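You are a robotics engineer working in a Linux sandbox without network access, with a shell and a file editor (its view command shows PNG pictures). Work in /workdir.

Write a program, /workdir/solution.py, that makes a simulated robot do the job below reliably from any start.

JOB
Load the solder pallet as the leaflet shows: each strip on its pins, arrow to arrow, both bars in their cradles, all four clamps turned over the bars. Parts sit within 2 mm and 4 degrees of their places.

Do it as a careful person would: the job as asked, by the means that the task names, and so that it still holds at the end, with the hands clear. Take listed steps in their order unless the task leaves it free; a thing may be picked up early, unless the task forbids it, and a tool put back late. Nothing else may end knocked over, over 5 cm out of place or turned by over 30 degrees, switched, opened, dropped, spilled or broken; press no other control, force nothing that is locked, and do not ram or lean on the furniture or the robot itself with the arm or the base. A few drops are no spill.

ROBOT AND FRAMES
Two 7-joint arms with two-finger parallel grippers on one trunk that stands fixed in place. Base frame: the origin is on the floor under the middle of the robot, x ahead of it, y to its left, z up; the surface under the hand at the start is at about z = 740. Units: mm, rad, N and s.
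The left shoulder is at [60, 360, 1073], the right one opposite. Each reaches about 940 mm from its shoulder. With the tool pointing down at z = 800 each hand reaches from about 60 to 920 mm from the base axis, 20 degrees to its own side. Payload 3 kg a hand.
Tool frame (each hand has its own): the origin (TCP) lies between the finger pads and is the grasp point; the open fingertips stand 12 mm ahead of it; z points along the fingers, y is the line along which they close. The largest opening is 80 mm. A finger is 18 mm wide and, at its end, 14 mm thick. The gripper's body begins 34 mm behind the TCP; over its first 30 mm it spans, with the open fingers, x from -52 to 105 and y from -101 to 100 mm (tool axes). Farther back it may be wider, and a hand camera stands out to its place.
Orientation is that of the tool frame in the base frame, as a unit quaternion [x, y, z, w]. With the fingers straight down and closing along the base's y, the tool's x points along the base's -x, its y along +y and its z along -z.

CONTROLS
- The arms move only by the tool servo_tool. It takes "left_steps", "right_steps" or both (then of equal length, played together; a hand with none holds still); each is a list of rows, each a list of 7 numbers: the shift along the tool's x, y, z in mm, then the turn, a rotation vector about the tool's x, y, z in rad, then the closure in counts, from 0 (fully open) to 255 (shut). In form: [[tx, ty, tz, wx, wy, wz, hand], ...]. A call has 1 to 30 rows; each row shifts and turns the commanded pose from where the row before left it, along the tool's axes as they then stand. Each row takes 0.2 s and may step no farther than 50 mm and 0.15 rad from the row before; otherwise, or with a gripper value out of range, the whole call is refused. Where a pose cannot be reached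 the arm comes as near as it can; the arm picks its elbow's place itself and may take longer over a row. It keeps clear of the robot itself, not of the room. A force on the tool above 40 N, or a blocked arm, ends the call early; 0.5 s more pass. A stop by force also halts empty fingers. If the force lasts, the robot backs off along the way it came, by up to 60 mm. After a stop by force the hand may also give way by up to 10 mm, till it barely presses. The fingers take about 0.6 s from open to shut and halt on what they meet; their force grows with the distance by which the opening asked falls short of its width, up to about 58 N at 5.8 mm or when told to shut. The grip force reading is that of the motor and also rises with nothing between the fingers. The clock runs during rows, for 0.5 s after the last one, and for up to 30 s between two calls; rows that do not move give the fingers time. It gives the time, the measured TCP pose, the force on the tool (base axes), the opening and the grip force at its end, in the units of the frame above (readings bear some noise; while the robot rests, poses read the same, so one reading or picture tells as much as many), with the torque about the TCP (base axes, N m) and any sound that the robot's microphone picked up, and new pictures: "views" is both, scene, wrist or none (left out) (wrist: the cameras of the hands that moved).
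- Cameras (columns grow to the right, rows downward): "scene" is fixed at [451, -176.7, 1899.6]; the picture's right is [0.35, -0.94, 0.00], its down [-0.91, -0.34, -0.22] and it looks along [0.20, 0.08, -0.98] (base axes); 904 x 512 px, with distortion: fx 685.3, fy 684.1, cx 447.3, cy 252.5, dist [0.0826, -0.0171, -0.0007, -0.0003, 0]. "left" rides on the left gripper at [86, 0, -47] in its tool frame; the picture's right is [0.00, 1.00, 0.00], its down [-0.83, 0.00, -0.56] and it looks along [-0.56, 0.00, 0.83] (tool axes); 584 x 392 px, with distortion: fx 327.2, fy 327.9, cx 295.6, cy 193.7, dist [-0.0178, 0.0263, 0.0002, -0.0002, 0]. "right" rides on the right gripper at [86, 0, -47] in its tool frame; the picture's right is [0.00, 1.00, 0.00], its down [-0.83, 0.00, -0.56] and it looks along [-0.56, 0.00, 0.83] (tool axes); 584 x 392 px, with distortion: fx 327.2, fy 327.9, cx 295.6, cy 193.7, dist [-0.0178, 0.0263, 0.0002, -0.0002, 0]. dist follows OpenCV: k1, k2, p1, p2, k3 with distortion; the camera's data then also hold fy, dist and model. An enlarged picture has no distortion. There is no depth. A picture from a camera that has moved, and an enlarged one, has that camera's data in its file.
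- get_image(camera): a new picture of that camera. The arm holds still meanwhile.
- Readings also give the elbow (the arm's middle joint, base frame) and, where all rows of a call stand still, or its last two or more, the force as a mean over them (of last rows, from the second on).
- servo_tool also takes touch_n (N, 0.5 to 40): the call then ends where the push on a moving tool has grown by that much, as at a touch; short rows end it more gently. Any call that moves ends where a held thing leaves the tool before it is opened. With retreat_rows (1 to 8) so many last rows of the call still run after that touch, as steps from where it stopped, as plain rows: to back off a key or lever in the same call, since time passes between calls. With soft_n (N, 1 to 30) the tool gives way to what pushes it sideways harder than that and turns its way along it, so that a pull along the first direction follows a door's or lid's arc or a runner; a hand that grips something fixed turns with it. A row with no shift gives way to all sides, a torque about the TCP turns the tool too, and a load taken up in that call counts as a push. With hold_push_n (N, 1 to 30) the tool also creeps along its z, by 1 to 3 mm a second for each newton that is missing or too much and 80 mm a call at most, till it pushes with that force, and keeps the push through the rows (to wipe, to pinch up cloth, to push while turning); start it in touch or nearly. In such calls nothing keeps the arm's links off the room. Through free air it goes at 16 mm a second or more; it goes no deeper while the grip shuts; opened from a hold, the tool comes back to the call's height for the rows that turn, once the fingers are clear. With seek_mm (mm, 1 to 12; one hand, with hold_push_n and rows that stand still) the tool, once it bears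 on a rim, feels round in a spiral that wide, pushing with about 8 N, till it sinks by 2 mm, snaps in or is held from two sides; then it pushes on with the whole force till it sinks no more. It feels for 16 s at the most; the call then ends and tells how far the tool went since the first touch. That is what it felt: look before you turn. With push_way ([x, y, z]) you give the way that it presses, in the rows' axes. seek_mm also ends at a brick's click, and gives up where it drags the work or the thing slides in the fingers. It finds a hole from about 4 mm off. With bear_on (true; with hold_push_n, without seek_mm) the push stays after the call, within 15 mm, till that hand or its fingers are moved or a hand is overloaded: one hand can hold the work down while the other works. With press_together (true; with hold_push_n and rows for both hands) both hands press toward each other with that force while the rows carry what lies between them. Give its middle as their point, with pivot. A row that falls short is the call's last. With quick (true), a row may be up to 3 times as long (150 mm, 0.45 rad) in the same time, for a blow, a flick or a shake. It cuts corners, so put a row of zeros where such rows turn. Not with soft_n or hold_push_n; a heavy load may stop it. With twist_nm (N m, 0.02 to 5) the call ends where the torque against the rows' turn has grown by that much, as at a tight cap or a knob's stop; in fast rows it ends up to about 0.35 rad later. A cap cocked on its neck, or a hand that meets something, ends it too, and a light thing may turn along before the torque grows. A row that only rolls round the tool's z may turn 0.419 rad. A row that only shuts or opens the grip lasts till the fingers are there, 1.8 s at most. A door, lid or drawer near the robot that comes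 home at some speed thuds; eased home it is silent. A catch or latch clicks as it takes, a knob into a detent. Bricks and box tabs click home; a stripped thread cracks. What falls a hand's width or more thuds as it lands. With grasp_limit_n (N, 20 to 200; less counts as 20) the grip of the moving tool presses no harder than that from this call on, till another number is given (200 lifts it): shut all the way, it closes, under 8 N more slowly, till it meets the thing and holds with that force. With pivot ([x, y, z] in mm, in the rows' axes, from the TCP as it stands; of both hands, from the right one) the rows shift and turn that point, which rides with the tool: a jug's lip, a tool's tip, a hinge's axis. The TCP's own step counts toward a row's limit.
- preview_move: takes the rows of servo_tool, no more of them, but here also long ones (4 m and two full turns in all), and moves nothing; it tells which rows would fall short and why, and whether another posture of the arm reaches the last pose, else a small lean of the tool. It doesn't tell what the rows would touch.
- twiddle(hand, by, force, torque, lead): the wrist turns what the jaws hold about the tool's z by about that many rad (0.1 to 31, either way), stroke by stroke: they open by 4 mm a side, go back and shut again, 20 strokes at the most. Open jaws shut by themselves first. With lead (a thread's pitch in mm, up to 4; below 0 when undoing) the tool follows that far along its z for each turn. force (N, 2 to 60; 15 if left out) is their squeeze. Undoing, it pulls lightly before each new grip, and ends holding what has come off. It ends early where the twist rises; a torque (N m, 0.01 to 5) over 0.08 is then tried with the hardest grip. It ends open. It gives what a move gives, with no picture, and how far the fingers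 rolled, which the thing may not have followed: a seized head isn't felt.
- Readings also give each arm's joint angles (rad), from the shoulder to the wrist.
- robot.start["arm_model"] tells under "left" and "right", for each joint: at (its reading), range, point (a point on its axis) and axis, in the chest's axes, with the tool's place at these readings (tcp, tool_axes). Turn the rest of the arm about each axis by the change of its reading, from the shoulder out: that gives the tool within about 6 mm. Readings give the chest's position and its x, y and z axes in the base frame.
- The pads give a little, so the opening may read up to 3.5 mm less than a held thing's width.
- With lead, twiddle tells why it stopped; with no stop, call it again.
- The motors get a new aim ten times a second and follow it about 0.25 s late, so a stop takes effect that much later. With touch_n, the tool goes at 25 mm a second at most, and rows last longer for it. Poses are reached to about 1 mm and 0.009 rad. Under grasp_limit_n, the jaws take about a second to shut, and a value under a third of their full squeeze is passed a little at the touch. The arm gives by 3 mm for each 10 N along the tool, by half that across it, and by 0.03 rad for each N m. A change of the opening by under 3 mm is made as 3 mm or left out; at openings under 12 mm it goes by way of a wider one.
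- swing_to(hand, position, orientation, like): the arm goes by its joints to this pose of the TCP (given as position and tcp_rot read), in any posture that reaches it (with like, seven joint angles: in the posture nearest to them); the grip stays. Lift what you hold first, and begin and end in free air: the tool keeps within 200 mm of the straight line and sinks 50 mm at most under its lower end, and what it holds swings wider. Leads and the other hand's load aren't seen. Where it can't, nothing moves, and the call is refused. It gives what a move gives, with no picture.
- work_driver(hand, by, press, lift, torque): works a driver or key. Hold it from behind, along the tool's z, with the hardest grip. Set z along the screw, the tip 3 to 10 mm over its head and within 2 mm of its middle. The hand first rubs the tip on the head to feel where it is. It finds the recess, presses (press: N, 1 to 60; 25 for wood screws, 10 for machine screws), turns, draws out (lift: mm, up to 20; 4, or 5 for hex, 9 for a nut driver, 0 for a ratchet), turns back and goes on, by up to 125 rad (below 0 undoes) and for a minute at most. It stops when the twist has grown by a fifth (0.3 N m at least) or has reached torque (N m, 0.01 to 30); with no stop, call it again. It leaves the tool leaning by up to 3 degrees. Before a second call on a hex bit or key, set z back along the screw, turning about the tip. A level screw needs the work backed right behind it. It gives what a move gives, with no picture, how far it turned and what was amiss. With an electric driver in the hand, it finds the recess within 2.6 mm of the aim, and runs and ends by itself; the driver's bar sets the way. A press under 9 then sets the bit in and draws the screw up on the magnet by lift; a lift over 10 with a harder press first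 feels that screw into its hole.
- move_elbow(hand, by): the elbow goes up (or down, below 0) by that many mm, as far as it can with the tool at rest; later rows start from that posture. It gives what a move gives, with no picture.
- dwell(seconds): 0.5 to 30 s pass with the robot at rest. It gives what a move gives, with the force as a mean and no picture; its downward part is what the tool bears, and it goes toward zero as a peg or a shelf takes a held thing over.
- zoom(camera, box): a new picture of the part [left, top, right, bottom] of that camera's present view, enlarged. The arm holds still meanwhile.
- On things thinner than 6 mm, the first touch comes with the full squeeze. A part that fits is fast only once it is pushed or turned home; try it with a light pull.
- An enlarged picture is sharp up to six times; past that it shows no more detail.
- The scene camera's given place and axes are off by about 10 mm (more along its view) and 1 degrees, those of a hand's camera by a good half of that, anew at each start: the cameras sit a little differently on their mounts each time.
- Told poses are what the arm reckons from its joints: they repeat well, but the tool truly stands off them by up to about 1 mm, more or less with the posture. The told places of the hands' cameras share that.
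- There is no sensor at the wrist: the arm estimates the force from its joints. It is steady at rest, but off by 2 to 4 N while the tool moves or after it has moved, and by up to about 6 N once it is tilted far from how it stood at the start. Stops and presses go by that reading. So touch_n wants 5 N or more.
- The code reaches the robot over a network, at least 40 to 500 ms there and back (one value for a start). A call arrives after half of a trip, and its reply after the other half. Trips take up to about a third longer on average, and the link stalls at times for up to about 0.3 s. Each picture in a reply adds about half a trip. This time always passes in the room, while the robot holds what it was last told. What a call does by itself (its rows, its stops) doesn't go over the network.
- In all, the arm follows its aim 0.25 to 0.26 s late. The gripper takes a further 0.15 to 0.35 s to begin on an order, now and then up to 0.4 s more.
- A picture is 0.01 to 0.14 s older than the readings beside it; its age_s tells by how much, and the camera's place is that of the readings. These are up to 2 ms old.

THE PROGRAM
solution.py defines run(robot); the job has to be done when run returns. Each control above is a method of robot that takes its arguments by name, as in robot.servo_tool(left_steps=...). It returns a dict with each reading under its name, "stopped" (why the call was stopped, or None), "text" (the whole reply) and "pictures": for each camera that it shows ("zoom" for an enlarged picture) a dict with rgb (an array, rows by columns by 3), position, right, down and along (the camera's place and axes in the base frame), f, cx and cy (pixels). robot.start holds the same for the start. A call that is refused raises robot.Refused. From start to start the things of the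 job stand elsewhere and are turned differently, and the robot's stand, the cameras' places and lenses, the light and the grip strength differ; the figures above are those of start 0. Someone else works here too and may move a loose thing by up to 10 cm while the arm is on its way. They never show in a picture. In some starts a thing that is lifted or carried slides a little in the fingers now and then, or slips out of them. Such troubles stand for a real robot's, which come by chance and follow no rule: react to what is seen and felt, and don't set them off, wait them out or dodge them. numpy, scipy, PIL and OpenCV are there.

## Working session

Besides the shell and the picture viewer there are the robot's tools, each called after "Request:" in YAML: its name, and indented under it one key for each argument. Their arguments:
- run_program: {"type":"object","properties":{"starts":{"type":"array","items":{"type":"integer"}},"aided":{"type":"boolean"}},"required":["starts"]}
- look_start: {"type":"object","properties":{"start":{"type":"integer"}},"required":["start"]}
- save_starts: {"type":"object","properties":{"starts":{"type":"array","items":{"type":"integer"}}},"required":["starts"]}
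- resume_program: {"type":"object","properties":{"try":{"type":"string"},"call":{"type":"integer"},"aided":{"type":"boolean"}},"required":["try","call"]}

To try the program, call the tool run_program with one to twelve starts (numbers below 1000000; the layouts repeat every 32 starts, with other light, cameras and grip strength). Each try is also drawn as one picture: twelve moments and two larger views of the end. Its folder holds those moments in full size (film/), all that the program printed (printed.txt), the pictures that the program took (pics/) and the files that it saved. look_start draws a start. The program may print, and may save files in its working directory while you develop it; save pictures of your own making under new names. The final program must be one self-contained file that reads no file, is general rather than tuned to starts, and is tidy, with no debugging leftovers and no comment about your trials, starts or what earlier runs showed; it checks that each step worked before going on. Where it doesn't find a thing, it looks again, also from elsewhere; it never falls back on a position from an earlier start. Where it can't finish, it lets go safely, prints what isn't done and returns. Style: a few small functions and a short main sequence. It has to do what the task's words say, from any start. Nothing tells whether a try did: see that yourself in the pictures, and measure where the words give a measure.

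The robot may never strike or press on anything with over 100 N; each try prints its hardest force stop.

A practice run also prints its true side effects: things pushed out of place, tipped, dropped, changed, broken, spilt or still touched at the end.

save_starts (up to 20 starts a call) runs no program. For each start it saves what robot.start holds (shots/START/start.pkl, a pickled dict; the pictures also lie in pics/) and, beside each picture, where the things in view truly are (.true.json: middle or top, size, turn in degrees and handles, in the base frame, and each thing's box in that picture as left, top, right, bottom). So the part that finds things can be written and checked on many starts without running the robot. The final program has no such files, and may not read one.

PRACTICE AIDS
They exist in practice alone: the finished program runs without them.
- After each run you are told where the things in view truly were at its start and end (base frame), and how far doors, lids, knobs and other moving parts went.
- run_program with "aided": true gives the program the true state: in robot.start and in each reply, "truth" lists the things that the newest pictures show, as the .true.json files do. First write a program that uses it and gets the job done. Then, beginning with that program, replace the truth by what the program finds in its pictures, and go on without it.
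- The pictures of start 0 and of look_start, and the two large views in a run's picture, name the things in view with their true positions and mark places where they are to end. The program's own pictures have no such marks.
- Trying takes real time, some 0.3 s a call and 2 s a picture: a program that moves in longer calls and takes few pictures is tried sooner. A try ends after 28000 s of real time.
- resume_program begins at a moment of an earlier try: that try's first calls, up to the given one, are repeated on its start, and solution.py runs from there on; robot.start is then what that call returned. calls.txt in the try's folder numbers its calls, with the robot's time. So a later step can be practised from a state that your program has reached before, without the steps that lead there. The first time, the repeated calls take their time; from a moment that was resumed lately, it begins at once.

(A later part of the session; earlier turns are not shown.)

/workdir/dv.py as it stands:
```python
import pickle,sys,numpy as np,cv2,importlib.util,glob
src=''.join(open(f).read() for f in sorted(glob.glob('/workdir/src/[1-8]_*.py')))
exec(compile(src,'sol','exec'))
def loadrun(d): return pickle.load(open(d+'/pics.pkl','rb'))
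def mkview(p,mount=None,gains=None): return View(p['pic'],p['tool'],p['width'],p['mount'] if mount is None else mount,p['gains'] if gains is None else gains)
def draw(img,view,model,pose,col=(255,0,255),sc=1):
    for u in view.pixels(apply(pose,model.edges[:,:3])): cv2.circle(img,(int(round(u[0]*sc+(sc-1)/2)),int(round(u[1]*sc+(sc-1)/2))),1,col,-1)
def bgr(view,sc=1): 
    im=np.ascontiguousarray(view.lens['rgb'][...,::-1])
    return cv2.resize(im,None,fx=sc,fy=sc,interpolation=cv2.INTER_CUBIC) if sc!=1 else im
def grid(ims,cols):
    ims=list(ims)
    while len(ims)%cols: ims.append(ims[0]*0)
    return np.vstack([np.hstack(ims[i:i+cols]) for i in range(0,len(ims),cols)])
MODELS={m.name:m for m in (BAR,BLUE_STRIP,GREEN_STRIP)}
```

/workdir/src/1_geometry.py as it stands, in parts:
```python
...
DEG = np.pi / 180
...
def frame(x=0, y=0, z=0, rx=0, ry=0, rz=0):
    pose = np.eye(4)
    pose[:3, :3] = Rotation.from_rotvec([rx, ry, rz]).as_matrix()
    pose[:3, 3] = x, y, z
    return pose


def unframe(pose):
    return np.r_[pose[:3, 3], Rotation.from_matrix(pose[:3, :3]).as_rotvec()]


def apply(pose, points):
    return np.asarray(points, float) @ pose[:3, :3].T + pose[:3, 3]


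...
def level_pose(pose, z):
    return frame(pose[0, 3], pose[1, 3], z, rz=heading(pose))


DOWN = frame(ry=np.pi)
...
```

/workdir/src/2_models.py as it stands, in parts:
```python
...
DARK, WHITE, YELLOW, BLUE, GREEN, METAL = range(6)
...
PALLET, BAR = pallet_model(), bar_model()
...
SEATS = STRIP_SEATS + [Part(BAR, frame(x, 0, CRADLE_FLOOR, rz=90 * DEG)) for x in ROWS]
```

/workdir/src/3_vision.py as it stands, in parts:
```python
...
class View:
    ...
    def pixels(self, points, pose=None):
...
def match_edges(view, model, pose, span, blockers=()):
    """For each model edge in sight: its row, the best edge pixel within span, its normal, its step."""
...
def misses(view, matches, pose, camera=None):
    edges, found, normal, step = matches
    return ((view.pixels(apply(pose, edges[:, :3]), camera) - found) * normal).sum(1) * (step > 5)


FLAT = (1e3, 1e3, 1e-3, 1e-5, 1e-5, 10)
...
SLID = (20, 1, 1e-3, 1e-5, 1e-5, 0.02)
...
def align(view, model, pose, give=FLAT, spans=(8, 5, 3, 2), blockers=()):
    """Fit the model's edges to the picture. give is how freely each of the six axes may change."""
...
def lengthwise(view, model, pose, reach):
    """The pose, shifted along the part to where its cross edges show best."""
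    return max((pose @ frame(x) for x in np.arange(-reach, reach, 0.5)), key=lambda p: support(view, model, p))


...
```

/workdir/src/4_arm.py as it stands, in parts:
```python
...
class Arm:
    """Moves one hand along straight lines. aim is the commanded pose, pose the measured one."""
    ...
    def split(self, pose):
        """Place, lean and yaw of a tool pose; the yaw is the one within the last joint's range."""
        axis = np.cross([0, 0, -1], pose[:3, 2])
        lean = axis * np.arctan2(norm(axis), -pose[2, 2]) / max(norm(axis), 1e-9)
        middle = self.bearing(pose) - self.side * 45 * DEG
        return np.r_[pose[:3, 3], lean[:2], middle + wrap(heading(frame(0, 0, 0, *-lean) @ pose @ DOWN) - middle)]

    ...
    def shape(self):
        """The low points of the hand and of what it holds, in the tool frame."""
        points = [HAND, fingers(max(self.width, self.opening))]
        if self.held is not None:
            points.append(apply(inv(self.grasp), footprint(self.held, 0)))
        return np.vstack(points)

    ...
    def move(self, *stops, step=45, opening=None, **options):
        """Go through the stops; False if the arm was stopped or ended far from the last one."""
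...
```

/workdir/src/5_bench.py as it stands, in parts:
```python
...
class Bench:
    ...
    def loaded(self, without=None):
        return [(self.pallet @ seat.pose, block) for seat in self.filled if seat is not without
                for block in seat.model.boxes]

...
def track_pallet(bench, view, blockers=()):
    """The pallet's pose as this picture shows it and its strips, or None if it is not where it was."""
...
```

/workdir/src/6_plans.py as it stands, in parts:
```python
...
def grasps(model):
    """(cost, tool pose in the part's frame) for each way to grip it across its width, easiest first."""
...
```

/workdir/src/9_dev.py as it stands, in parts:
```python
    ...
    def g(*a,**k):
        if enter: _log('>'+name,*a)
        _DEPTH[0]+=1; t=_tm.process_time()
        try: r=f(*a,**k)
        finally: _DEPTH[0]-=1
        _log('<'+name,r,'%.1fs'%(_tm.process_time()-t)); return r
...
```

```bash
cd /workdir && cat > t18.py <<'E'
import sys,re,numpy as np,cv2
rows=[]
for run in sys.argv[1:]:
    D={'l':[],'r':[]}
    for l in open(run+'/log.txt'):
        m=re.match(r'\s*\.(\d+) (\w) \[(\S+) (\S+) (\S+) .* j (\[.*?\])',l)
        if m: D[m.group(2)].append([int(m.group(1)),*map(float,m.group(3,4,5)),*eval(m.group(6))])
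    ims=[]
    for h in 'rl':
        d=np.array(D[h])[:230]; s=1 if h=='l' else -1
        b=np.arctan2(d[:,2]-s*360,d[:,1]-60)
        out=326*np.sin(d[:,5])*np.sin(d[:,4]-b)
        im=np.full((210,800,3),255,np.uint8)
        for y in range(-3,4): cv2.line(im,(0,105-30*y),(800,105-30*y),(200,200,200) if y else (90,90,90),1)
        for v,c in ((d[:,4],(0,0,255)),(d[:,5],(0,160,0)),(out/100,(0,0,0))):
            cv2.polylines(im,[np.int32(np.c_[np.arange(len(d))*3.4,105-30*v])],False,c,1,cv2.LINE_AA)
        cv2.putText(im,run+' '+h,(4,12),0,0.45,(255,0,0),1); ims.append(im)
    rows.append(np.hstack(ims))
cv2.imwrite('pics/t18.png',np.vstack(rows))
E
python3 t18.py runs/016_start99 runs/016_start123 runs/016_start100 runs/016_start113 2>&1 | tail -3
```

```text
(no output)
```

View /workdir/pics/t18.png

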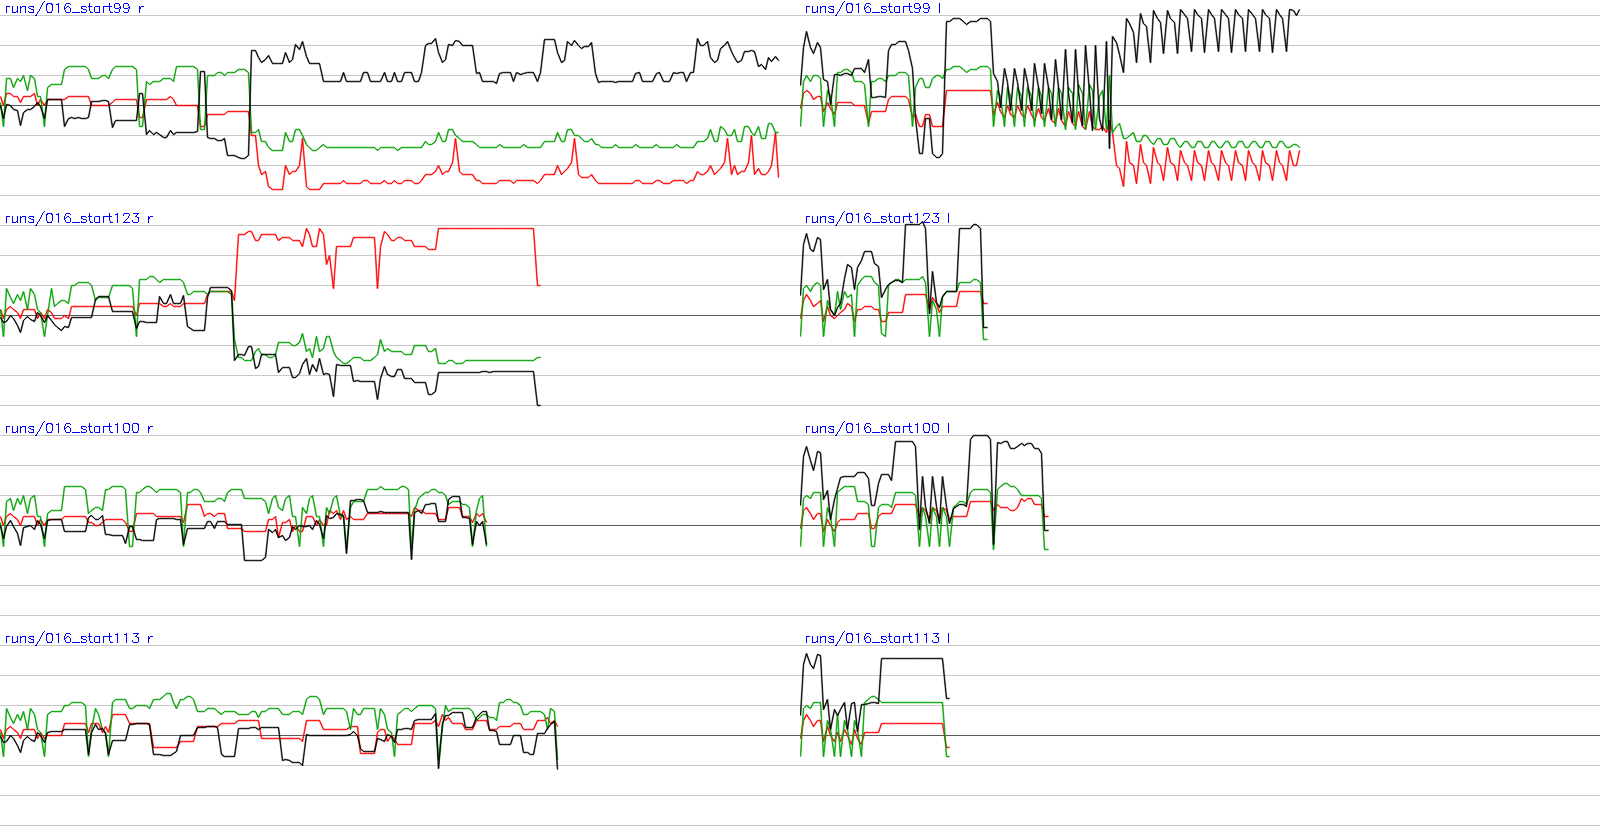

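```bash
cd /workdir && ls runs/016_start99 runs/016_start99/film; grep -n "" runs/016_start123/calls.txt | sed -n '1,4p;150,156p' | cut -c1-200; grep " r \[" runs/016_start123/log.txt | awk '{print $1,$3,$4,$5,$15,$16,$17,$18}' | sed -n '66,72p;128,132p'
```

```text
runs/016_start99:
calls.txt
film
film.png
log.txt
pics
pics.pkl
printed.txt
solution.py

runs/016_start99/film:
00_0s.png
01_55s.png
02_110s.png
03_193s.png
04_307s.png
05_485s.png
06_792s.png
07_976s.png
08_1204s.png
09_1485s.png
10_1838s.png
11_2174s.png
1:1 2.6 s servo_tool
2:2 5.1 s servo_tool
3:3 5.3 s get_image
4:4 8.9 s servo_tool
150:150 316.8 s get_image
151:151 318.1 s servo_tool
152:152 319.1 s servo_tool
153:153 320.2 s servo_tool
154:154 323.1 s servo_tool
155:155 323.3 s get_image
156:156 324.7 s servo_tool
.136 [654.0 -112.9 774.5 [0.8, 0.8, -0.4, 1.8,
.137 [653.9 -112.1 765.7 [0.8, 0.8, -0.4, 1.8,
.139 [653.0 -111.9 765.7 [0.8, 0.8, -0.4, 1.8,
.140 [652.8 -111.3 814.5 [0.8, 0.7, -0.4, 1.8,
.142 [378.4 -427.3 1050.0 [0.5, -0.8, -0.6, 2.7,
.160 [914.2 -371.8 830.6 [2.7, -1.4, -2.2, 0.9,
.161 [914.2 -372.0 831.0 [2.7, -1.4, -2.2, 0.9,
.264 [655.2 -289.3 785.4 [2.2, -1.2, -2.0, 1.9,
.265 [654.8 -289.4 835.4 [2.2, -1.1, -1.9, 1.9,
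.267 [762.5 -74.1 834.6 [2.9, -1.6, -1.6, 1.1,
.269 [762.9 -73.8 834.1 [2.9, -1.6, -1.6, 1.1,
.270 [763.4 -73.8 833.8 [2.9, -1.6, -1.6, 1.1,
```

```bash
cd /workdir && python3 -c "
import cv2,numpy as np
ims=[cv2.imread('runs/016_start99/film/'+f) for f in ('00_0s.png','08_1204s.png','09_1485s.png','11_2174s.png')]
print(ims[0].shape)
ims=[cv2.resize(i,(760,int(760*i.shape[0]/i.shape[1]))) for i in ims]
cv2.imwrite('pics/t6.png',np.vstack([np.hstack(ims[:2]),np.hstack(ims[2:])]))"
```

```text
(400, 640, 3)
```

View /workdir/pics/t6.png

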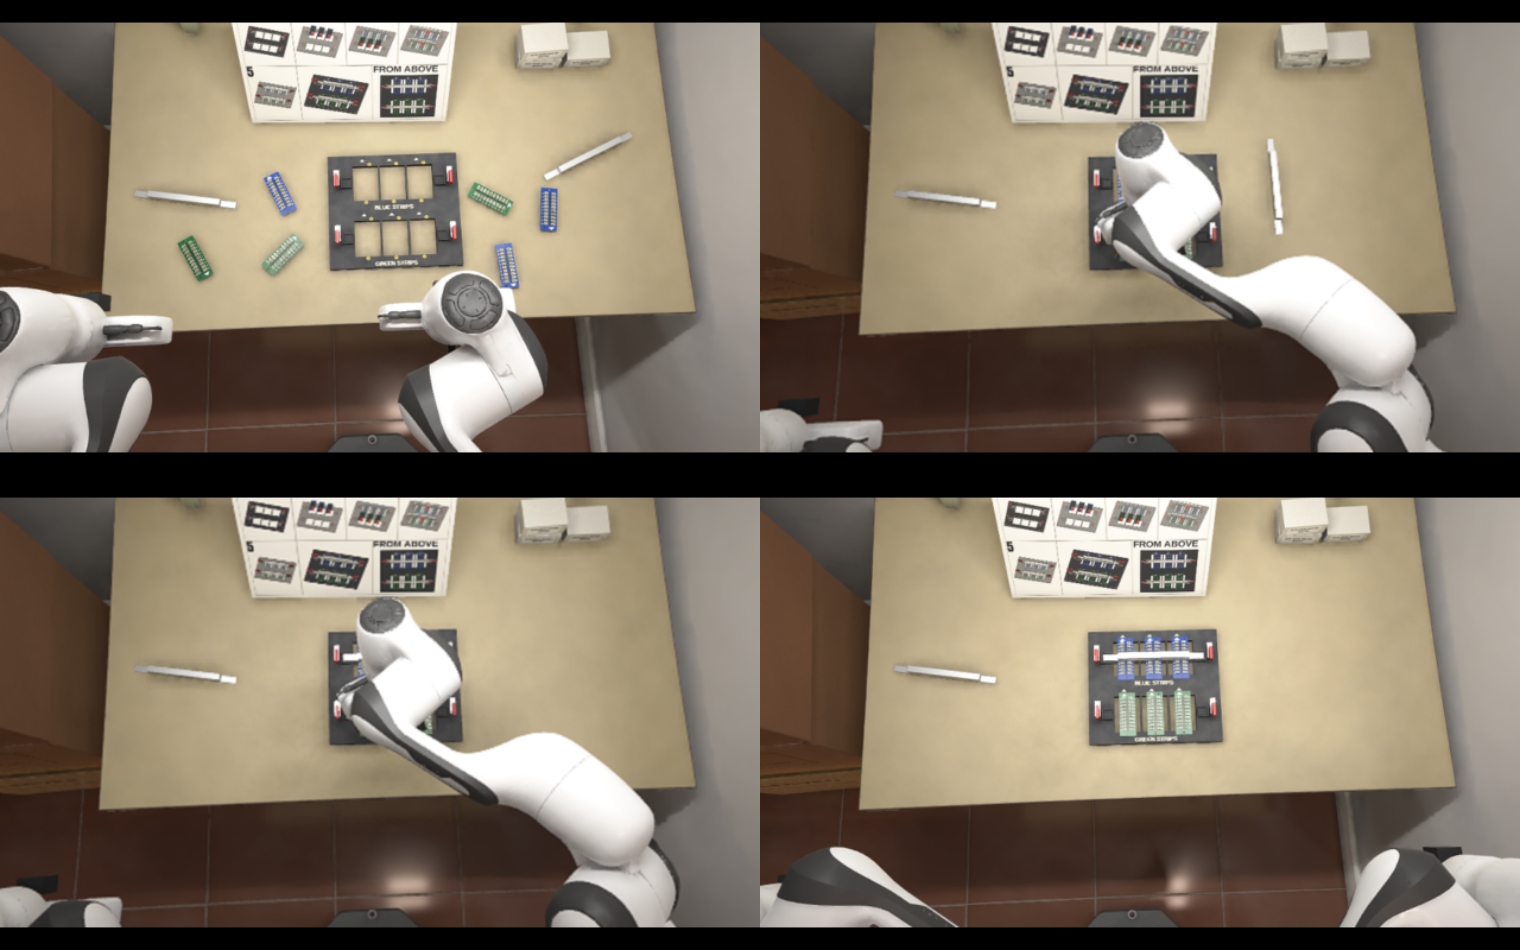

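```bash
cd /workdir && ls shots | tr '\n' ' '; python3 -c "
import cv2,numpy as np,glob,json
out=[]
for s in range(0,32,2):
    f=glob.glob('shots/%d/pics/*scene.png'%s)
    if not f: continue
    im=cv2.resize(cv2.imread(f[0]),(452,256)); cv2.putText(im,str(s),(4,16),0,0.6,(0,255,255),2); out.append(im)
while len(out)%4: out.append(out[0]*0)
cv2.imwrite('pics/t6.png',np.vstack([np.hstack(out[i:i+4]) for i in range(0,len(out),4)]))"
```

```text
0 1 10 11 12 13 14 15 16 17 18 19 2 20 21 22 23 24 25 26 27 28 29 3 30 31 4 5 6 7 8 9 
```

View /workdir/pics/t6.png

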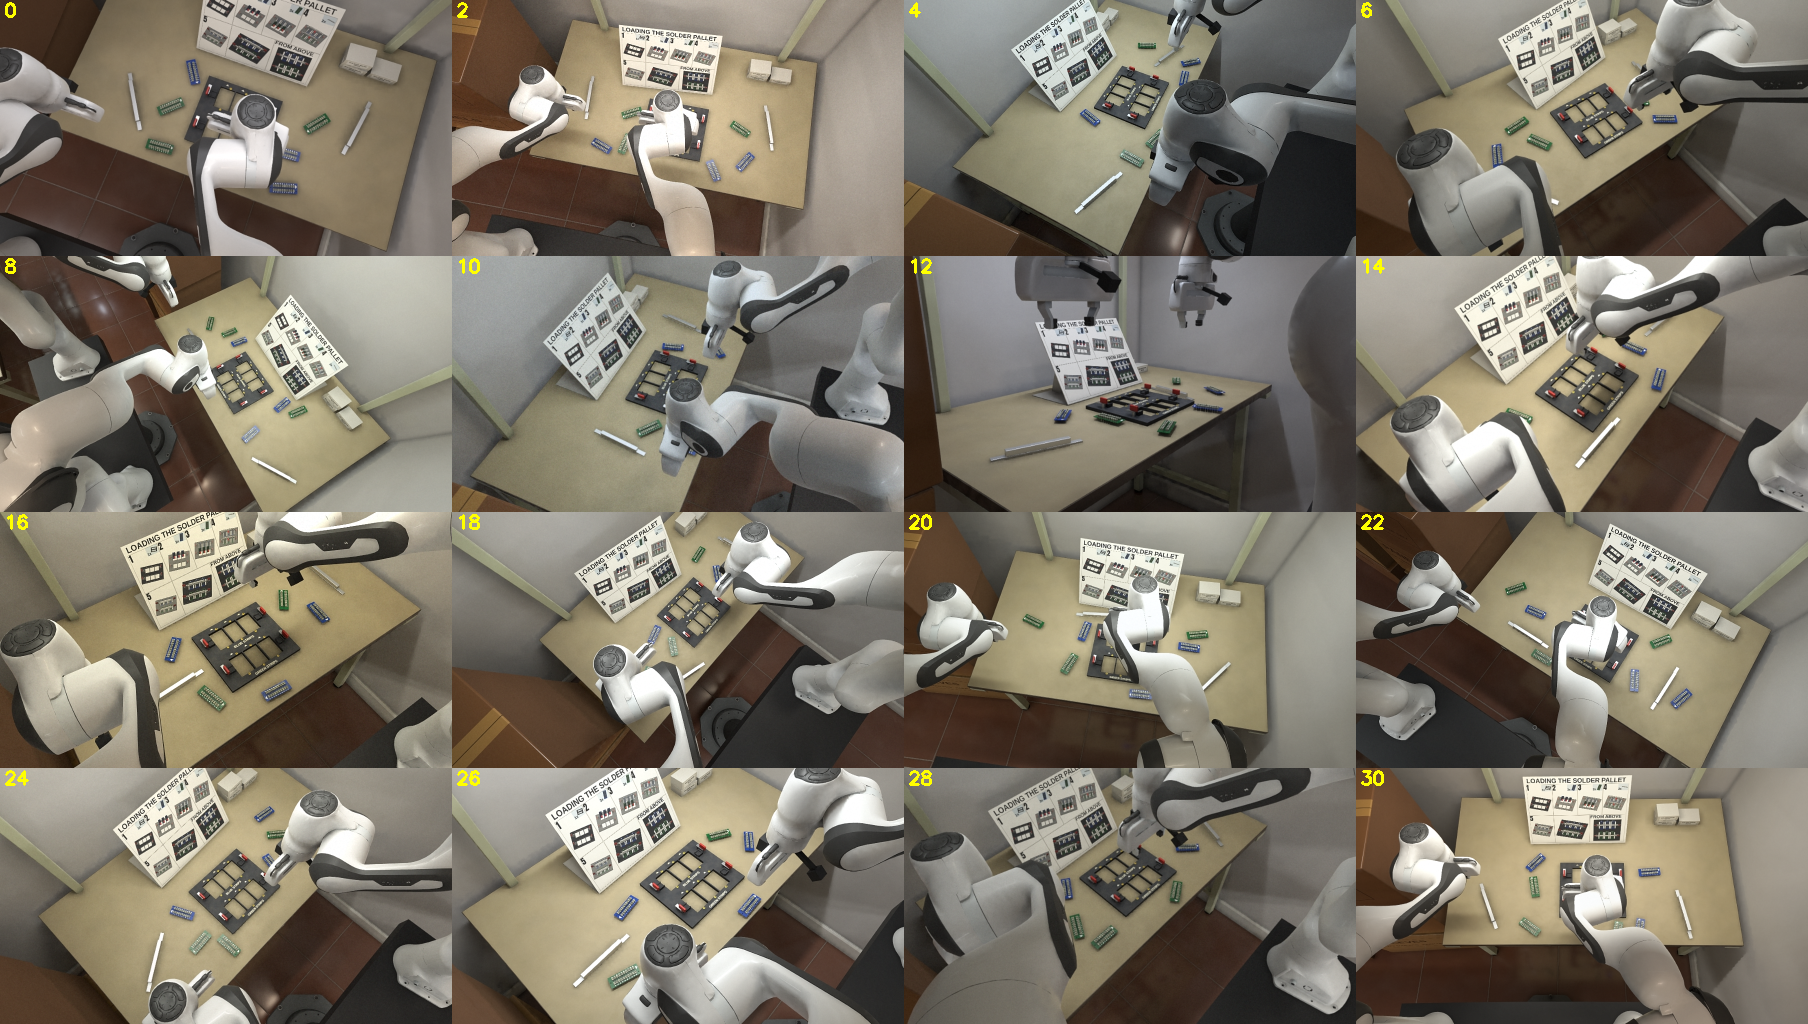

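```bash
cd /workdir && cat src/1_geometry.py src/2_models.py src/3_vision.py src/4_arm.py > solution.py && cat >> solution.py <<'E'

def run(robot):
    arm=Arm(robot,'right'); last={}
    rd=Arm.read
    def read(self,r): rd(self,r); last.update(r)
    Arm.read=read
    def show(t): print(t,arm.pose[:3,3].round(),np.round(last['right_joint angles'],2).tolist(),last['right_elbow'],last['clock'],last['stopped'])
    def swing(pose,like):
        try: arm.read(robot.swing_to(hand='right',position=pose[:3,3].tolist(),orientation=Rotation.from_matrix(pose[:3,:3]).as_quat().tolist(),like=like)); arm.aim=arm.pose
        except robot.Refused as e: print('refused',e)
    def elbow(by):
        try: arm.read(robot.move_elbow(hand='right',by=by)); arm.aim=arm.pose
        except robot.Refused as e: print('refused',e)
    far=frame(800,-350,900)@DOWN; cross=frame(650,0,900)@DOWN; ready=frame(620,-360,1050)@DOWN
    nominal=[0,0.2,0,2,0,1,0]
    arm.move(cross); show('cross'); elbow(200); show('up'); print(last['text'][:200])
    arm.move(arm.rest); show('rest'); elbow(200); show('up')
    arm.move(cross); show('cross'); arm.move(arm.rest); show('rest')
    swing(arm.rest,nominal); show('swing rest'); print(last['text'][:200])
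    elbow(-40); show('down'); arm.move(far); show('far'); arm.move(cross); show('cross')
    arm.move(arm.rest); show('rest'); swing(ready,nominal); show('swing ready')
    swing(ready,[2.6,-0.2,-2.6,2,0,1,0]); show('flip'); arm.move(far); show('far'); elbow(200); show('up')
    arm.move(arm.rest); show('rest'); swing(arm.rest,nominal); show('swing rest'); swing(ready,nominal); show('swing ready')
E
```

```text
(no output)
```

Request:
run_program:
  starts: [0]

```text
start 0: the program ran to its end; ended at 52 s after 18 calls; force stops 0; side effects: none; picture: runs/017_start0/film.png
truly, at the start (base frame, mm): green socket strip middle [684.0, 104.0, 748.0], turned -136.0 degrees; green socket strip middle [801.0, -393.0, 748.0], turned 52.0 degrees; green socket strip middle [540.0, 86.0, 748.0], turned -175.0 degrees; blue socket strip middle [666.0, -326.0, 748.0], turned 5.0 degrees; blue socket strip middle [830.0, 77.0, 748.0], turned 123.0 degrees; blue socket strip middle [553.0, -353.0, 748.0], turned -163.0 degrees; hold-down bar middle [659.0, 230.0, 749.0], turned 33.0 degrees; hold-down bar middle [837.0, -525.0, 749.0], turned 170.0 degrees; front right turn clamp middle [658.0, -239.0, 774.0], turned to 0.0 degrees (shut 0.0, open 90.0); black solder pallet middle [715.0, -120.0, 752.0], turned -90.0 degrees; back right turn clamp middle [778.0, -239.0, 774.0], turned to 0.0 degrees (shut 0.0, open 90.0); front left turn clamp middle [658.0, -1.0, 774.0], turned to 0.0 degrees (shut 0.0, open 90.0); back left turn clamp middle [778.0, -1.0, 774.0], turned to 0.0 degrees (shut 0.0, open 90.0); leaflet middle [1017.0, -111.0, 873.0], turned -90.0 degrees
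truly, at the end (base frame, mm): green socket strip middle [684.0, 104.0, 748.0], turned -136.0 degrees; green socket strip middle [801.0, -393.0, 748.0], turned 52.0 degrees; green socket strip middle [540.0, 86.0, 748.0], turned -175.0 degrees; blue socket strip middle [666.0, -326.0, 748.0], turned 5.0 degrees; blue socket strip middle [830.0, 77.0, 748.0], turned 123.0 degrees; blue socket strip middle [553.0, -353.0, 748.0], turned -163.0 degrees; hold-down bar middle [659.0, 230.0, 749.0], turned 33.0 degrees; hold-down bar middle [837.0, -525.0, 749.0], turned 170.0 degrees; front right turn clamp middle [658.0, -239.0, 774.0], turned to 0.0 degrees (shut 0.0, open 90.0); back right turn clamp middle [778.0, -239.0, 774.0], turned to 0.0 degrees (shut 0.0, open 90.0); black solder pallet middle [715.0, -120.0, 752.0], turned -90.0 degrees; front left turn clamp middle [658.0, -1.0, 774.0], turned to 0.0 degrees (shut 0.0, open 90.0)
truly, parts that move: front right turn clamp turns from 0 (shut) to 90 (open) degrees: 0 at the start, 0 to 0 on the way, 0 at the end; back right turn clamp turns from 0 (shut) to 90 (open) degrees: 0 at the start, 0 to 0 on the way, 0 at the end; front left turn clamp turns from 0 (shut) to 90 (open) degrees: 0 at the start, 0 to 0 on the way, 0 at the end; back left turn clamp turns from 0 (shut) to 90 (open) degrees: 0 at the start, 0 to 0 on the way, 0 at the end
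cross [650.  -0. 899.] [0.42, 0.63, 0.15, 1.62, -0.11, 0.9, 0.61] [285.1, -246.1, 1280.0] 2.0 None
up [650.   0. 900.] [0.42, 0.63, 0.15, 1.62, -0.11, 0.9, 0.61] [284.9, -245.9, 1281.1] 2.9 None
clock: 2.9
left_position: [534.0, 266.1, 1050.8]
left_tcp_rot: [0.0, 1.0, 0.0, 0.0]
left_force: [0.8, 1.0, 0.5]
left_wrist_torque: [-0.15, 0.08, 0.04]
left_width: 80.1
left_finger_force: 0.0
left_join
rest [ 379. -429. 1050.] [-0.03, -0.7, -0.18, 2.76, -0.13, 1.08, -0.11] [-82.0, -370.0, 1367.0] 6.3 None
up [ 379. -429. 1050.] [-0.03, -0.7, -0.17, 2.76, -0.13, 1.08, -0.11] [-82.0, -370.0, 1367.0] 7.3 None
cross [651.   0. 899.] [0.4, 0.64, 0.18, 1.61, -0.13, 0.91, 0.62] [287.1, -247.8, 1278.9] 10.5 None
rest [ 380. -429. 1049.] [-0.04, -0.7, -0.17, 2.76, -0.12, 1.07, -0.11] [-80.0, -368.9, 1368.1] 13.9 None
swing rest [ 380. -430. 1050.] [-0.3, -0.69, 0.09, 2.76, 0.06, 1.07, -0.27] [-69.2, -311.9, 1368.9] 15.2 None
clock: 15.2
left_position: [534.0, 266.5, 1050.8]
left_tcp_rot: [0.0, 1.0, 0.0, 0.0]
left_force: [-0.3, 2.0, 0.4]
left_wrist_torque: [-0.13, -0.09, -0.06]
left_width: 80.1
left_finger_force: 0.0
left_
down [ 380. -430. 1050.] [-0.93, -0.86, 0.66, 2.73, 0.52, 1.2, -0.66] [-16.9, -172.0, 1329.0] 16.9 None
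far [ 800. -350.  900.] [-0.51, 0.96, 0.78, 1.3, -0.68, 1.15, 0.33] [344.1, -452.1, 1205.8] 20.6 None
cross [650.   1. 901.] [-0.13, 0.84, 0.86, 1.58, -0.71, 1.05, 0.94] [336.9, -331.9, 1243.0] 23.2 None
rest [ 380. -429. 1050.] [-2.37, 1.07, 2.28, 2.7, -0.74, 1.38, 0.44] [-75.0, -579.9, 1273.0] 26.7 None
swing ready [ 620. -360. 1050.] [0.02, 0.06, -0.02, 2.05, -0.0, 1.03, 0.0] [161.0, -360.0, 1383.9] 31.7 None
flip [ 620. -360. 1050.] [2.38, -0.08, -2.37, 2.06, -0.06, 1.03, 0.04] [159.9, -375.1, 1384.1] 36.4 None
far [ 799. -350.  899.] [2.59, -1.0, -2.29, 1.3, -0.76, 1.18, 0.36] [343.9, -460.1, 1199.0] 38.5 None
up [ 799. -349.  899.] [2.78, -0.87, -2.6, 1.32, -0.46, 1.08, 0.24] [342.9, -423.3, 1223.0] 39.9 None
rest [ 380. -431. 1050.] [2.21, 0.86, -2.48, 2.73, 0.52, 1.2, -0.66] [-16.9, -173.0, 1328.9] 43.1 None
swing rest [ 380. -430. 1050.] [-0.3, -0.69, 0.08, 2.76, 0.06, 1.07, -0.26] [-70.1, -313.1, 1368.7] 49.6 None
swing ready [ 620. -360. 1050.] [0.06, 0.06, -0.06, 2.05, 0.01, 1.03, -0.0] [161.2, -359.0, 1384.0] 51.7 None
```

```bash
cd /workdir && cat > t19.py <<'E'
from dv import *
import itertools
def setshade(v,k):
    mn,mx=v.rgb.min(2),v.rgb.max(2); v.shades[WHITE]=mn-k*(mx-mn)
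KS=(0,0.7,1.5)
for run in sys.argv[1:]:
    R=loadrun(run); n=0
    for i,p in enumerate(R['pics']):
        v=None
        if p['tag'].endswith('pick/spot_again') and p['tool'][2,3]>838:
            v=mkview(p); setshade(v,0.7)
            e=[level_pose(p['tool']@inv(g),p['pallet'][2,3]) for c,g in grasps(BAR) if abs(np.arccos(-g[2,2])-np.arccos(-p['tool'][2,2]))<2*DEG and g[0,3]==-46][0]
            f=align(v,BAR,e,FLAT,(12,5,3,2)); pose=lengthwise(v,BAR,f.pose,30); kind='close'; bl=()
        elif p['tag'].endswith('check_seats/look_at') and 7 in p['filled'] and n<6:
            from t10 import B
            b=B(p); v=mkview(p); pal=track_pallet(b,v)
            if pal is None: continue
            pose=pal@SEATS[7].pose; kind='seat'; bl=b.loaded(without=SEATS[7])
        if v is None: continue
        n+=1
        if n>8 and i not in (116,198,302): continue
        out=[]
        for k in KS:
            setshade(v,k); f=align(v,BAR,pose,FLAT,(3,2,2),bl); d=unframe(inv(pose)@f.pose); out.append('%.2f %.2f y%5.2f a%5.2f'%(f.outline,f.detail,d[1],d[5]/DEG))
        print(run[5:],i,kind,' | '.join(out))
E
python3 t19.py runs/015_* runs/016_* 2>&1 | tail -50
```

```text
015_start84 48 close 0.98 0.88 y 0.01 a-0.05 | 0.99 0.88 y-0.01 a-0.02 | 0.99 0.88 y-0.02 a-0.01
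015_start84 54 close 0.79 0.56 y 0.11 a 0.05 | 0.92 0.56 y 0.05 a 0.03 | 0.97 0.56 y 0.00 a 0.01
015_start84 59 seat 0.94 0.35 y 0.46 a-0.29 | 0.94 0.40 y 0.41 a-0.26 | 0.94 0.35 y 0.35 a-0.22
015_start84 60 seat 0.90 0.86 y 0.27 a-0.03 | 0.92 0.89 y 0.29 a-0.04 | 0.92 0.89 y 0.33 a-0.06
015_start84 70 seat 0.97 0.40 y 0.32 a-0.32 | 0.97 0.40 y 0.30 a-0.30 | 0.97 0.40 y 0.28 a-0.28
015_start84 71 seat 0.92 0.82 y 0.15 a-0.04 | 0.92 0.80 y 0.15 a-0.04 | 0.91 0.80 y 0.17 a-0.04
016_start100 49 close 0.58 0.50 y-0.03 a-0.00 | 0.76 0.50 y 0.01 a 0.02 | 0.88 0.52 y 0.09 a 0.07
016_start100 57 close 0.62 0.65 y-0.33 a-0.23 | 0.86 0.64 y 0.01 a-0.02 | 0.91 0.64 y-0.02 a-0.05
016_start100 65 close 0.61 0.67 y-0.34 a-0.25 | 0.80 0.67 y-0.25 a-0.17 | 0.90 0.67 y-0.07 a-0.04
016_start100 73 close 0.65 0.53 y 0.03 a 0.02 | 0.76 0.53 y 0.03 a 0.00 | 0.84 0.52 y-0.04 a-0.06
016_start100 78 close 0.93 0.59 y-0.00 a-0.03 | 0.95 0.61 y 0.01 a-0.02 | 0.95 0.61 y 0.02 a-0.01
016_start100 83 seat 0.94 1.00 y 0.54 a-0.21 | 0.94 0.95 y 0.44 a-0.14 | 0.94 0.95 y 0.38 a-0.10
016_start102 81 close 0.96 0.67 y-0.02 a-0.00 | 0.97 0.67 y-0.00 a-0.00 | 0.97 0.67 y 0.02 a 0.00
016_start102 85 close 0.90 0.52 y-0.00 a-0.02 | 0.95 0.52 y-0.01 a-0.01 | 0.97 0.50 y-0.00 a 0.02
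016_start102 90 seat 0.91 0.95 y 0.24 a-0.24 | 0.91 0.95 y 0.21 a-0.22 | 0.89 0.95 y 0.18 a-0.20
016_start102 91 seat 0.92 0.86 y-0.20 a 0.05 | 0.92 0.86 y-0.21 a 0.04 | 0.92 0.84 y-0.22 a 0.05
016_start102 101 seat 0.89 0.77 y 0.28 a-0.34 | 0.89 0.77 y 0.25 a-0.32 | 0.87 0.77 y 0.21 a-0.30
016_start102 102 seat 0.86 0.66 y-0.18 a 0.00 | 0.86 0.61 y-0.19 a 0.02 | 0.86 0.66 y-0.19 a 0.00
016_start107 51 close 0.86 0.55 y 0.01 a-0.01 | 0.88 0.55 y-0.01 a-0.00 | 0.91 0.55 y-0.02 a 0.01
016_start107 56 close 0.87 0.47 y 0.00 a-0.04 | 0.91 0.47 y 0.03 a-0.02 | 0.90 0.47 y 0.03 a-0.01
016_start107 62 seat 0.89 0.85 y 0.69 a-0.36 | 0.89 0.85 y 0.77 a-0.40 | 0.89 0.85 y 0.81 a-0.42
016_start107 63 seat 0.72 0.56 y 0.01 a 0.15 | 0.73 0.54 y 0.01 a 0.15 | 0.74 0.54 y 0.01 a 0.14
016_start107 73 seat 0.85 0.77 y 0.63 a-0.35 | 0.83 0.77 y 0.63 a-0.35 | 0.83 0.73 y 0.65 a-0.36
016_start107 74 seat 0.78 0.76 y 0.02 a 0.11 | 0.78 0.74 y 0.02 a 0.11 | 0.80 0.74 y 0.02 a 0.10
016_start113 59 close 0.94 0.83 y-0.00 a-0.01 | 0.95 0.83 y-0.01 a-0.01 | 0.96 0.83 y-0.02 a-0.00
016_start113 67 close 0.88 0.53 y 0.01 a-0.01 | 0.89 0.53 y-0.00 a-0.00 | 0.90 0.53 y-0.01 a 0.00
016_start113 71 close 0.99 0.73 y 0.01 a 0.00 | 0.99 0.71 y 0.00 a 0.00 | 0.99 0.71 y-0.01 a 0.00
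016_start113 79 seat 0.92 1.00 y 0.46 a-0.19 | 0.92 0.95 y 0.45 a-0.18 | 0.92 0.95 y 0.51 a-0.22
016_start113 80 seat 0.84 0.89 y 0.28 a-0.23 | 0.87 0.91 y 0.28 a-0.23 | 0.87 0.91 y 0.29 a-0.23
016_start113 90 seat 0.82 0.68 y 0.77 a-0.48 | 0.82 0.68 y 0.74 a-0.46 | 0.82 0.73 y 0.73 a-0.46
016_start123 59 close 0.56 0.50 y-0.05 a 0.02 | 0.68 0.50 y 0.05 a 0.07 | 0.76 0.50 y 0.03 a 0.05
016_start123 67 close 0.60 0.50 y-0.25 a-0.13 | 0.64 0.50 y-0.26 a-0.14 | 0.68 0.50 y-0.29 a-0.16
016_start123 71 close 0.89 0.47 y 0.02 a-0.01 | 0.93 0.47 y 0.04 a 0.01 | 0.97 0.47 y 0.04 a 0.01
016_start123 76 seat 0.00 0.00 y-5.35 a 6.86 | 0.00 0.00 y-1.89 a 2.78 | 0.25 0.00 y-0.16 a-2.53
016_start123 77 seat 0.87 0.82 y 0.03 a 0.07 | 0.88 0.82 y 0.03 a 0.07 | 0.86 0.82 y 0.03 a 0.07
016_start99 59 close 0.88 0.56 y-0.02 a-0.07 | 0.93 0.56 y-0.01 a-0.01 | 0.93 0.56 y-0.00 a 0.02
016_start99 67 close 0.92 0.55 y 0.00 a 0.00 | 0.92 0.55 y-0.00 a-0.01 | 0.92 0.55 y-0.00 a 0.00
016_start99 83 close 0.65 0.76 y-0.03 a-0.02 | 0.68 0.76 y-0.00 a-0.01 | 0.76 0.76 y 0.03 a 0.01
016_start99 100 close 0.69 0.61 y-0.05 a-0.03 | 0.75 0.62 y-0.00 a 0.00 | 0.83 0.62 y 0.02 a 0.02
016_start99 116 close 0.64 0.50 y-0.06 a-0.05 | 0.74 0.52 y-0.01 a-0.01 | 0.85 0.52 y 0.04 a 0.03
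016_start99 124 close 0.65 0.55 y-0.10 a-0.09 | 0.75 0.55 y-0.01 a-0.01 | 0.86 0.55 y 0.02 a 0.02
016_start99 132 close 0.73 0.76 y-0.02 a-0.01 | 0.77 0.76 y 0.01 a 0.01 | 0.83 0.76 y 0.02 a 0.02
016_start99 140 close 0.75 0.67 y-0.04 a-0.03 | 0.83 0.67 y-0.01 a-0.01 | 0.91 0.67 y 0.01 a 0.01
016_start99 198 close 0.54 0.65 y 0.03 a-0.07 | 0.56 0.65 y 0.01 a-0.07 | 0.58 0.64 y 0.00 a-0.07
016_start99 302 close 0.52 0.64 y 0.47 a 0.23 | 0.55 0.64 y 0.42 a 0.21 | 0.58 0.64 y 0.32 a 0.15
```

```bash
cd /workdir && cat > t20.py <<'E'
from dv import *
ims=[]
for a in sys.argv[1:]:
    run,idx=a.split(':'); R=loadrun('runs/'+run)
    for i in map(int,idx.split(',')):
        p=R['pics'][i]; v=mkview(p); mn,mx=v.rgb.min(2),v.rgb.max(2); v.shades[WHITE]=mn-1.5*(mx-mn)
        e=[level_pose(p['tool']@inv(g),p['pallet'][2,3]) for c,g in grasps(BAR) if abs(np.arccos(-g[2,2])-np.arccos(-p['tool'][2,2]))<2*DEG and g[0,3]==-46][0]
        f=align(v,BAR,e,FLAT,(12,5,3,2)); f=align(v,BAR,lengthwise(v,BAR,f.pose,30),FLAT,(3,2,2))
        m=match_edges(v,BAR,f.pose,2); mi=misses(v,m,f.pose); im=bgr(v,2); raw=im.copy()
        for u,s,d in zip(v.pixels(apply(f.pose,m[0][:,:3])),m[3],mi): cv2.circle(im,(int(u[0]*2+1),int(u[1]*2+1)),1,(255,0,0) if s<=5 else (0,255,0) if abs(d)<1.3 else (0,0,255),-1)
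        ims+=[raw[:,460:720],im[:,460:720]]
cv2.imwrite('pics/t6.png',grid(ims,6))
E
python3 t20.py 016_start99:198,302 016_start123:67
```

```text
(no output)
```

View /workdir/pics/t6.png

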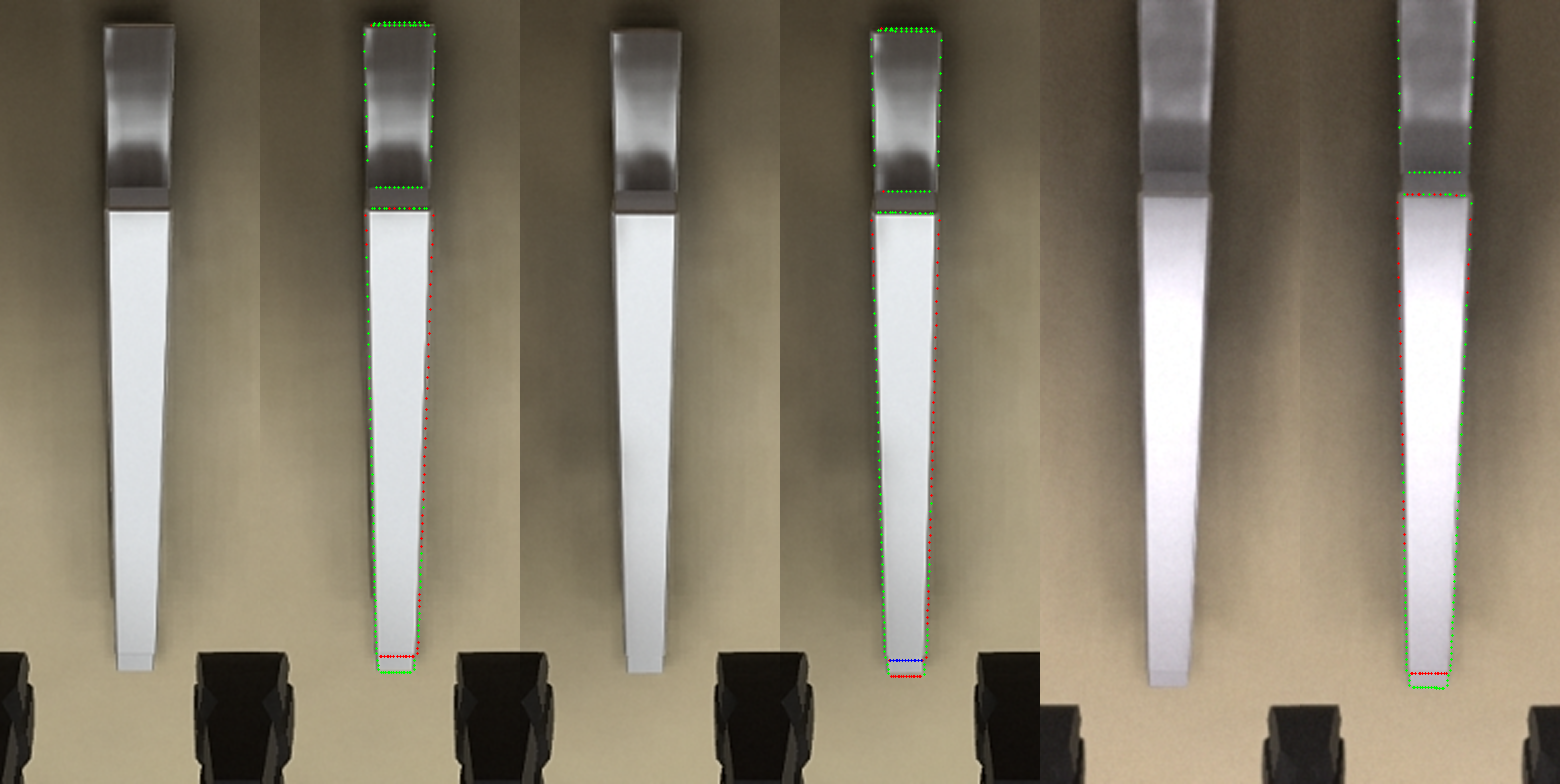

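```bash
cd /workdir && cat > t21.py <<'E'
from dv import *
def setshade(v,k):
    mn,mx=v.rgb.min(2),v.rgb.max(2); v.shades[WHITE]=mn-k*(mx-mn)
for run in sys.argv[1:]:
    R=loadrun(run); n=0
    for i,p in enumerate(R['pics']):
        if p['held']!='bar' or not p['tag'].endswith('seat_part') or p['tool'][2,3]<800: continue
        n+=1
        if n>5: break
        v=mkview(p); out=[]
        for k in (0,1.5):
            setshade(v,k); e=p['tool']@inv(p['grasp'])
            f=align(v,BAR,lengthwise(v,BAR,e,8),SLID,(3,2)); g=inv(f.pose)@p['tool']
            out.append('%.2f %.2f x%5.1f y%5.2f yaw%5.2f roll%5.2f'%(f.outline,f.detail,g[0,3],g[1,3],np.degrees(g[0,1]),np.degrees(g[2,1])))
        print(run[5:],i,p['hand'][0],' | '.join(out))
E
python3 t21.py runs/015_* runs/016_* 2>&1 | tail -50
```

```text
015_start84 49 r 0.58 0.98 x-35.3 y-0.20 yaw-0.10 roll 0.30 | 0.61 0.98 x-35.3 y-0.19 yaw-0.12 roll 0.30
015_start84 55 l 0.59 0.66 x 36.0 y 0.23 yaw-0.04 roll-0.16 | 0.72 0.64 x 36.0 y 0.01 yaw-0.12 roll-0.16
016_start100 74 r 0.78 0.91 x-36.2 y-0.38 yaw-0.18 roll-0.35 | 0.81 0.91 x-36.2 y-0.38 yaw-0.18 roll-0.35
016_start100 75 r 0.81 0.91 x-36.3 y-0.15 yaw-0.06 roll-0.35 | 0.86 0.93 x-36.3 y-0.18 yaw-0.06 roll-0.35
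016_start100 79 l 0.94 1.00 x 35.8 y 0.22 yaw-0.28 roll-0.29 | 0.94 1.00 x 35.7 y 0.22 yaw-0.31 roll-0.29
016_start102 82 r 0.95 0.93 x-35.1 y-0.34 yaw-0.05 roll 0.45 | 0.89 0.93 x-35.1 y-0.31 yaw-0.09 roll 0.45
016_start102 86 r 0.87 0.75 x-35.8 y-0.33 yaw 0.00 roll 0.11 | 0.82 0.75 x-35.8 y-0.28 yaw-0.02 roll 0.11
016_start107 52 r 0.79 0.89 x-35.3 y-0.64 yaw-0.21 roll 0.23 | 0.70 0.91 x-35.3 y-0.66 yaw-0.18 roll 0.23
016_start107 53 r 0.70 0.84 x-35.6 y-0.66 yaw-0.43 roll 0.23 | 0.67 0.86 x-35.6 y-0.67 yaw-0.40 roll 0.23
016_start107 57 l 0.80 0.75 x 35.7 y 0.21 yaw 0.42 roll 0.07 | 0.77 0.75 x 35.7 y 0.21 yaw 0.44 roll 0.07
016_start107 58 l 0.74 0.98 x 36.0 y-0.09 yaw 0.10 roll 0.07 | 0.65 0.98 x 36.0 y 0.05 yaw 0.25 roll 0.07
016_start113 68 r 0.71 0.50 x-36.2 y-0.34 yaw-0.07 roll 0.09 | 0.74 0.50 x-36.2 y-0.34 yaw-0.03 roll 0.09
016_start113 72 l 0.58 0.73 x 56.1 y-0.08 yaw-0.04 roll-0.08 | 0.65 0.73 x 56.1 y-0.08 yaw-0.05 roll-0.08
016_start113 73 l 0.88 0.88 x 55.6 y 0.12 yaw 0.07 roll-0.08 | 0.81 0.85 x 55.6 y 0.18 yaw 0.17 roll-0.08
016_start113 75 l 0.88 1.00 x 55.1 y 0.15 yaw 0.12 roll-0.08 | 0.88 1.00 x 55.1 y 0.21 yaw 0.14 roll-0.08
016_start123 68 r 0.84 0.75 x-35.0 y 0.58 yaw-0.14 roll-0.09 | 0.84 0.75 x-35.0 y 0.59 yaw-0.16 roll-0.09
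016_start123 72 l 0.88 0.80 x 35.9 y 0.30 yaw-0.52 roll-0.53 | 0.88 0.80 x 35.9 y 0.29 yaw-0.50 roll-0.53
016_start99 68 r 0.69 0.80 x-56.5 y-0.90 yaw-0.35 roll 0.19 | 0.73 0.80 x-56.5 y-0.90 yaw-0.38 roll 0.19
016_start99 69 r 0.69 0.62 x-56.1 y-0.81 yaw-0.48 roll 0.19 | 0.69 0.62 x-56.1 y-0.81 yaw-0.47 roll 0.19
016_start99 70 r 0.77 0.59 x-56.0 y-1.01 yaw-0.69 roll 0.19 | 0.77 0.54 x-56.0 y-0.99 yaw-0.65 roll 0.19
016_start99 71 r 0.69 0.60 x-56.6 y-0.69 yaw-0.57 roll 0.19 | 0.77 0.62 x-56.6 y-0.71 yaw-0.55 roll 0.19
016_start99 73 r 0.73 0.63 x-56.8 y-0.88 yaw-0.70 roll 0.19 | 0.77 0.63 x-56.8 y-0.88 yaw-0.70 roll 0.19
```

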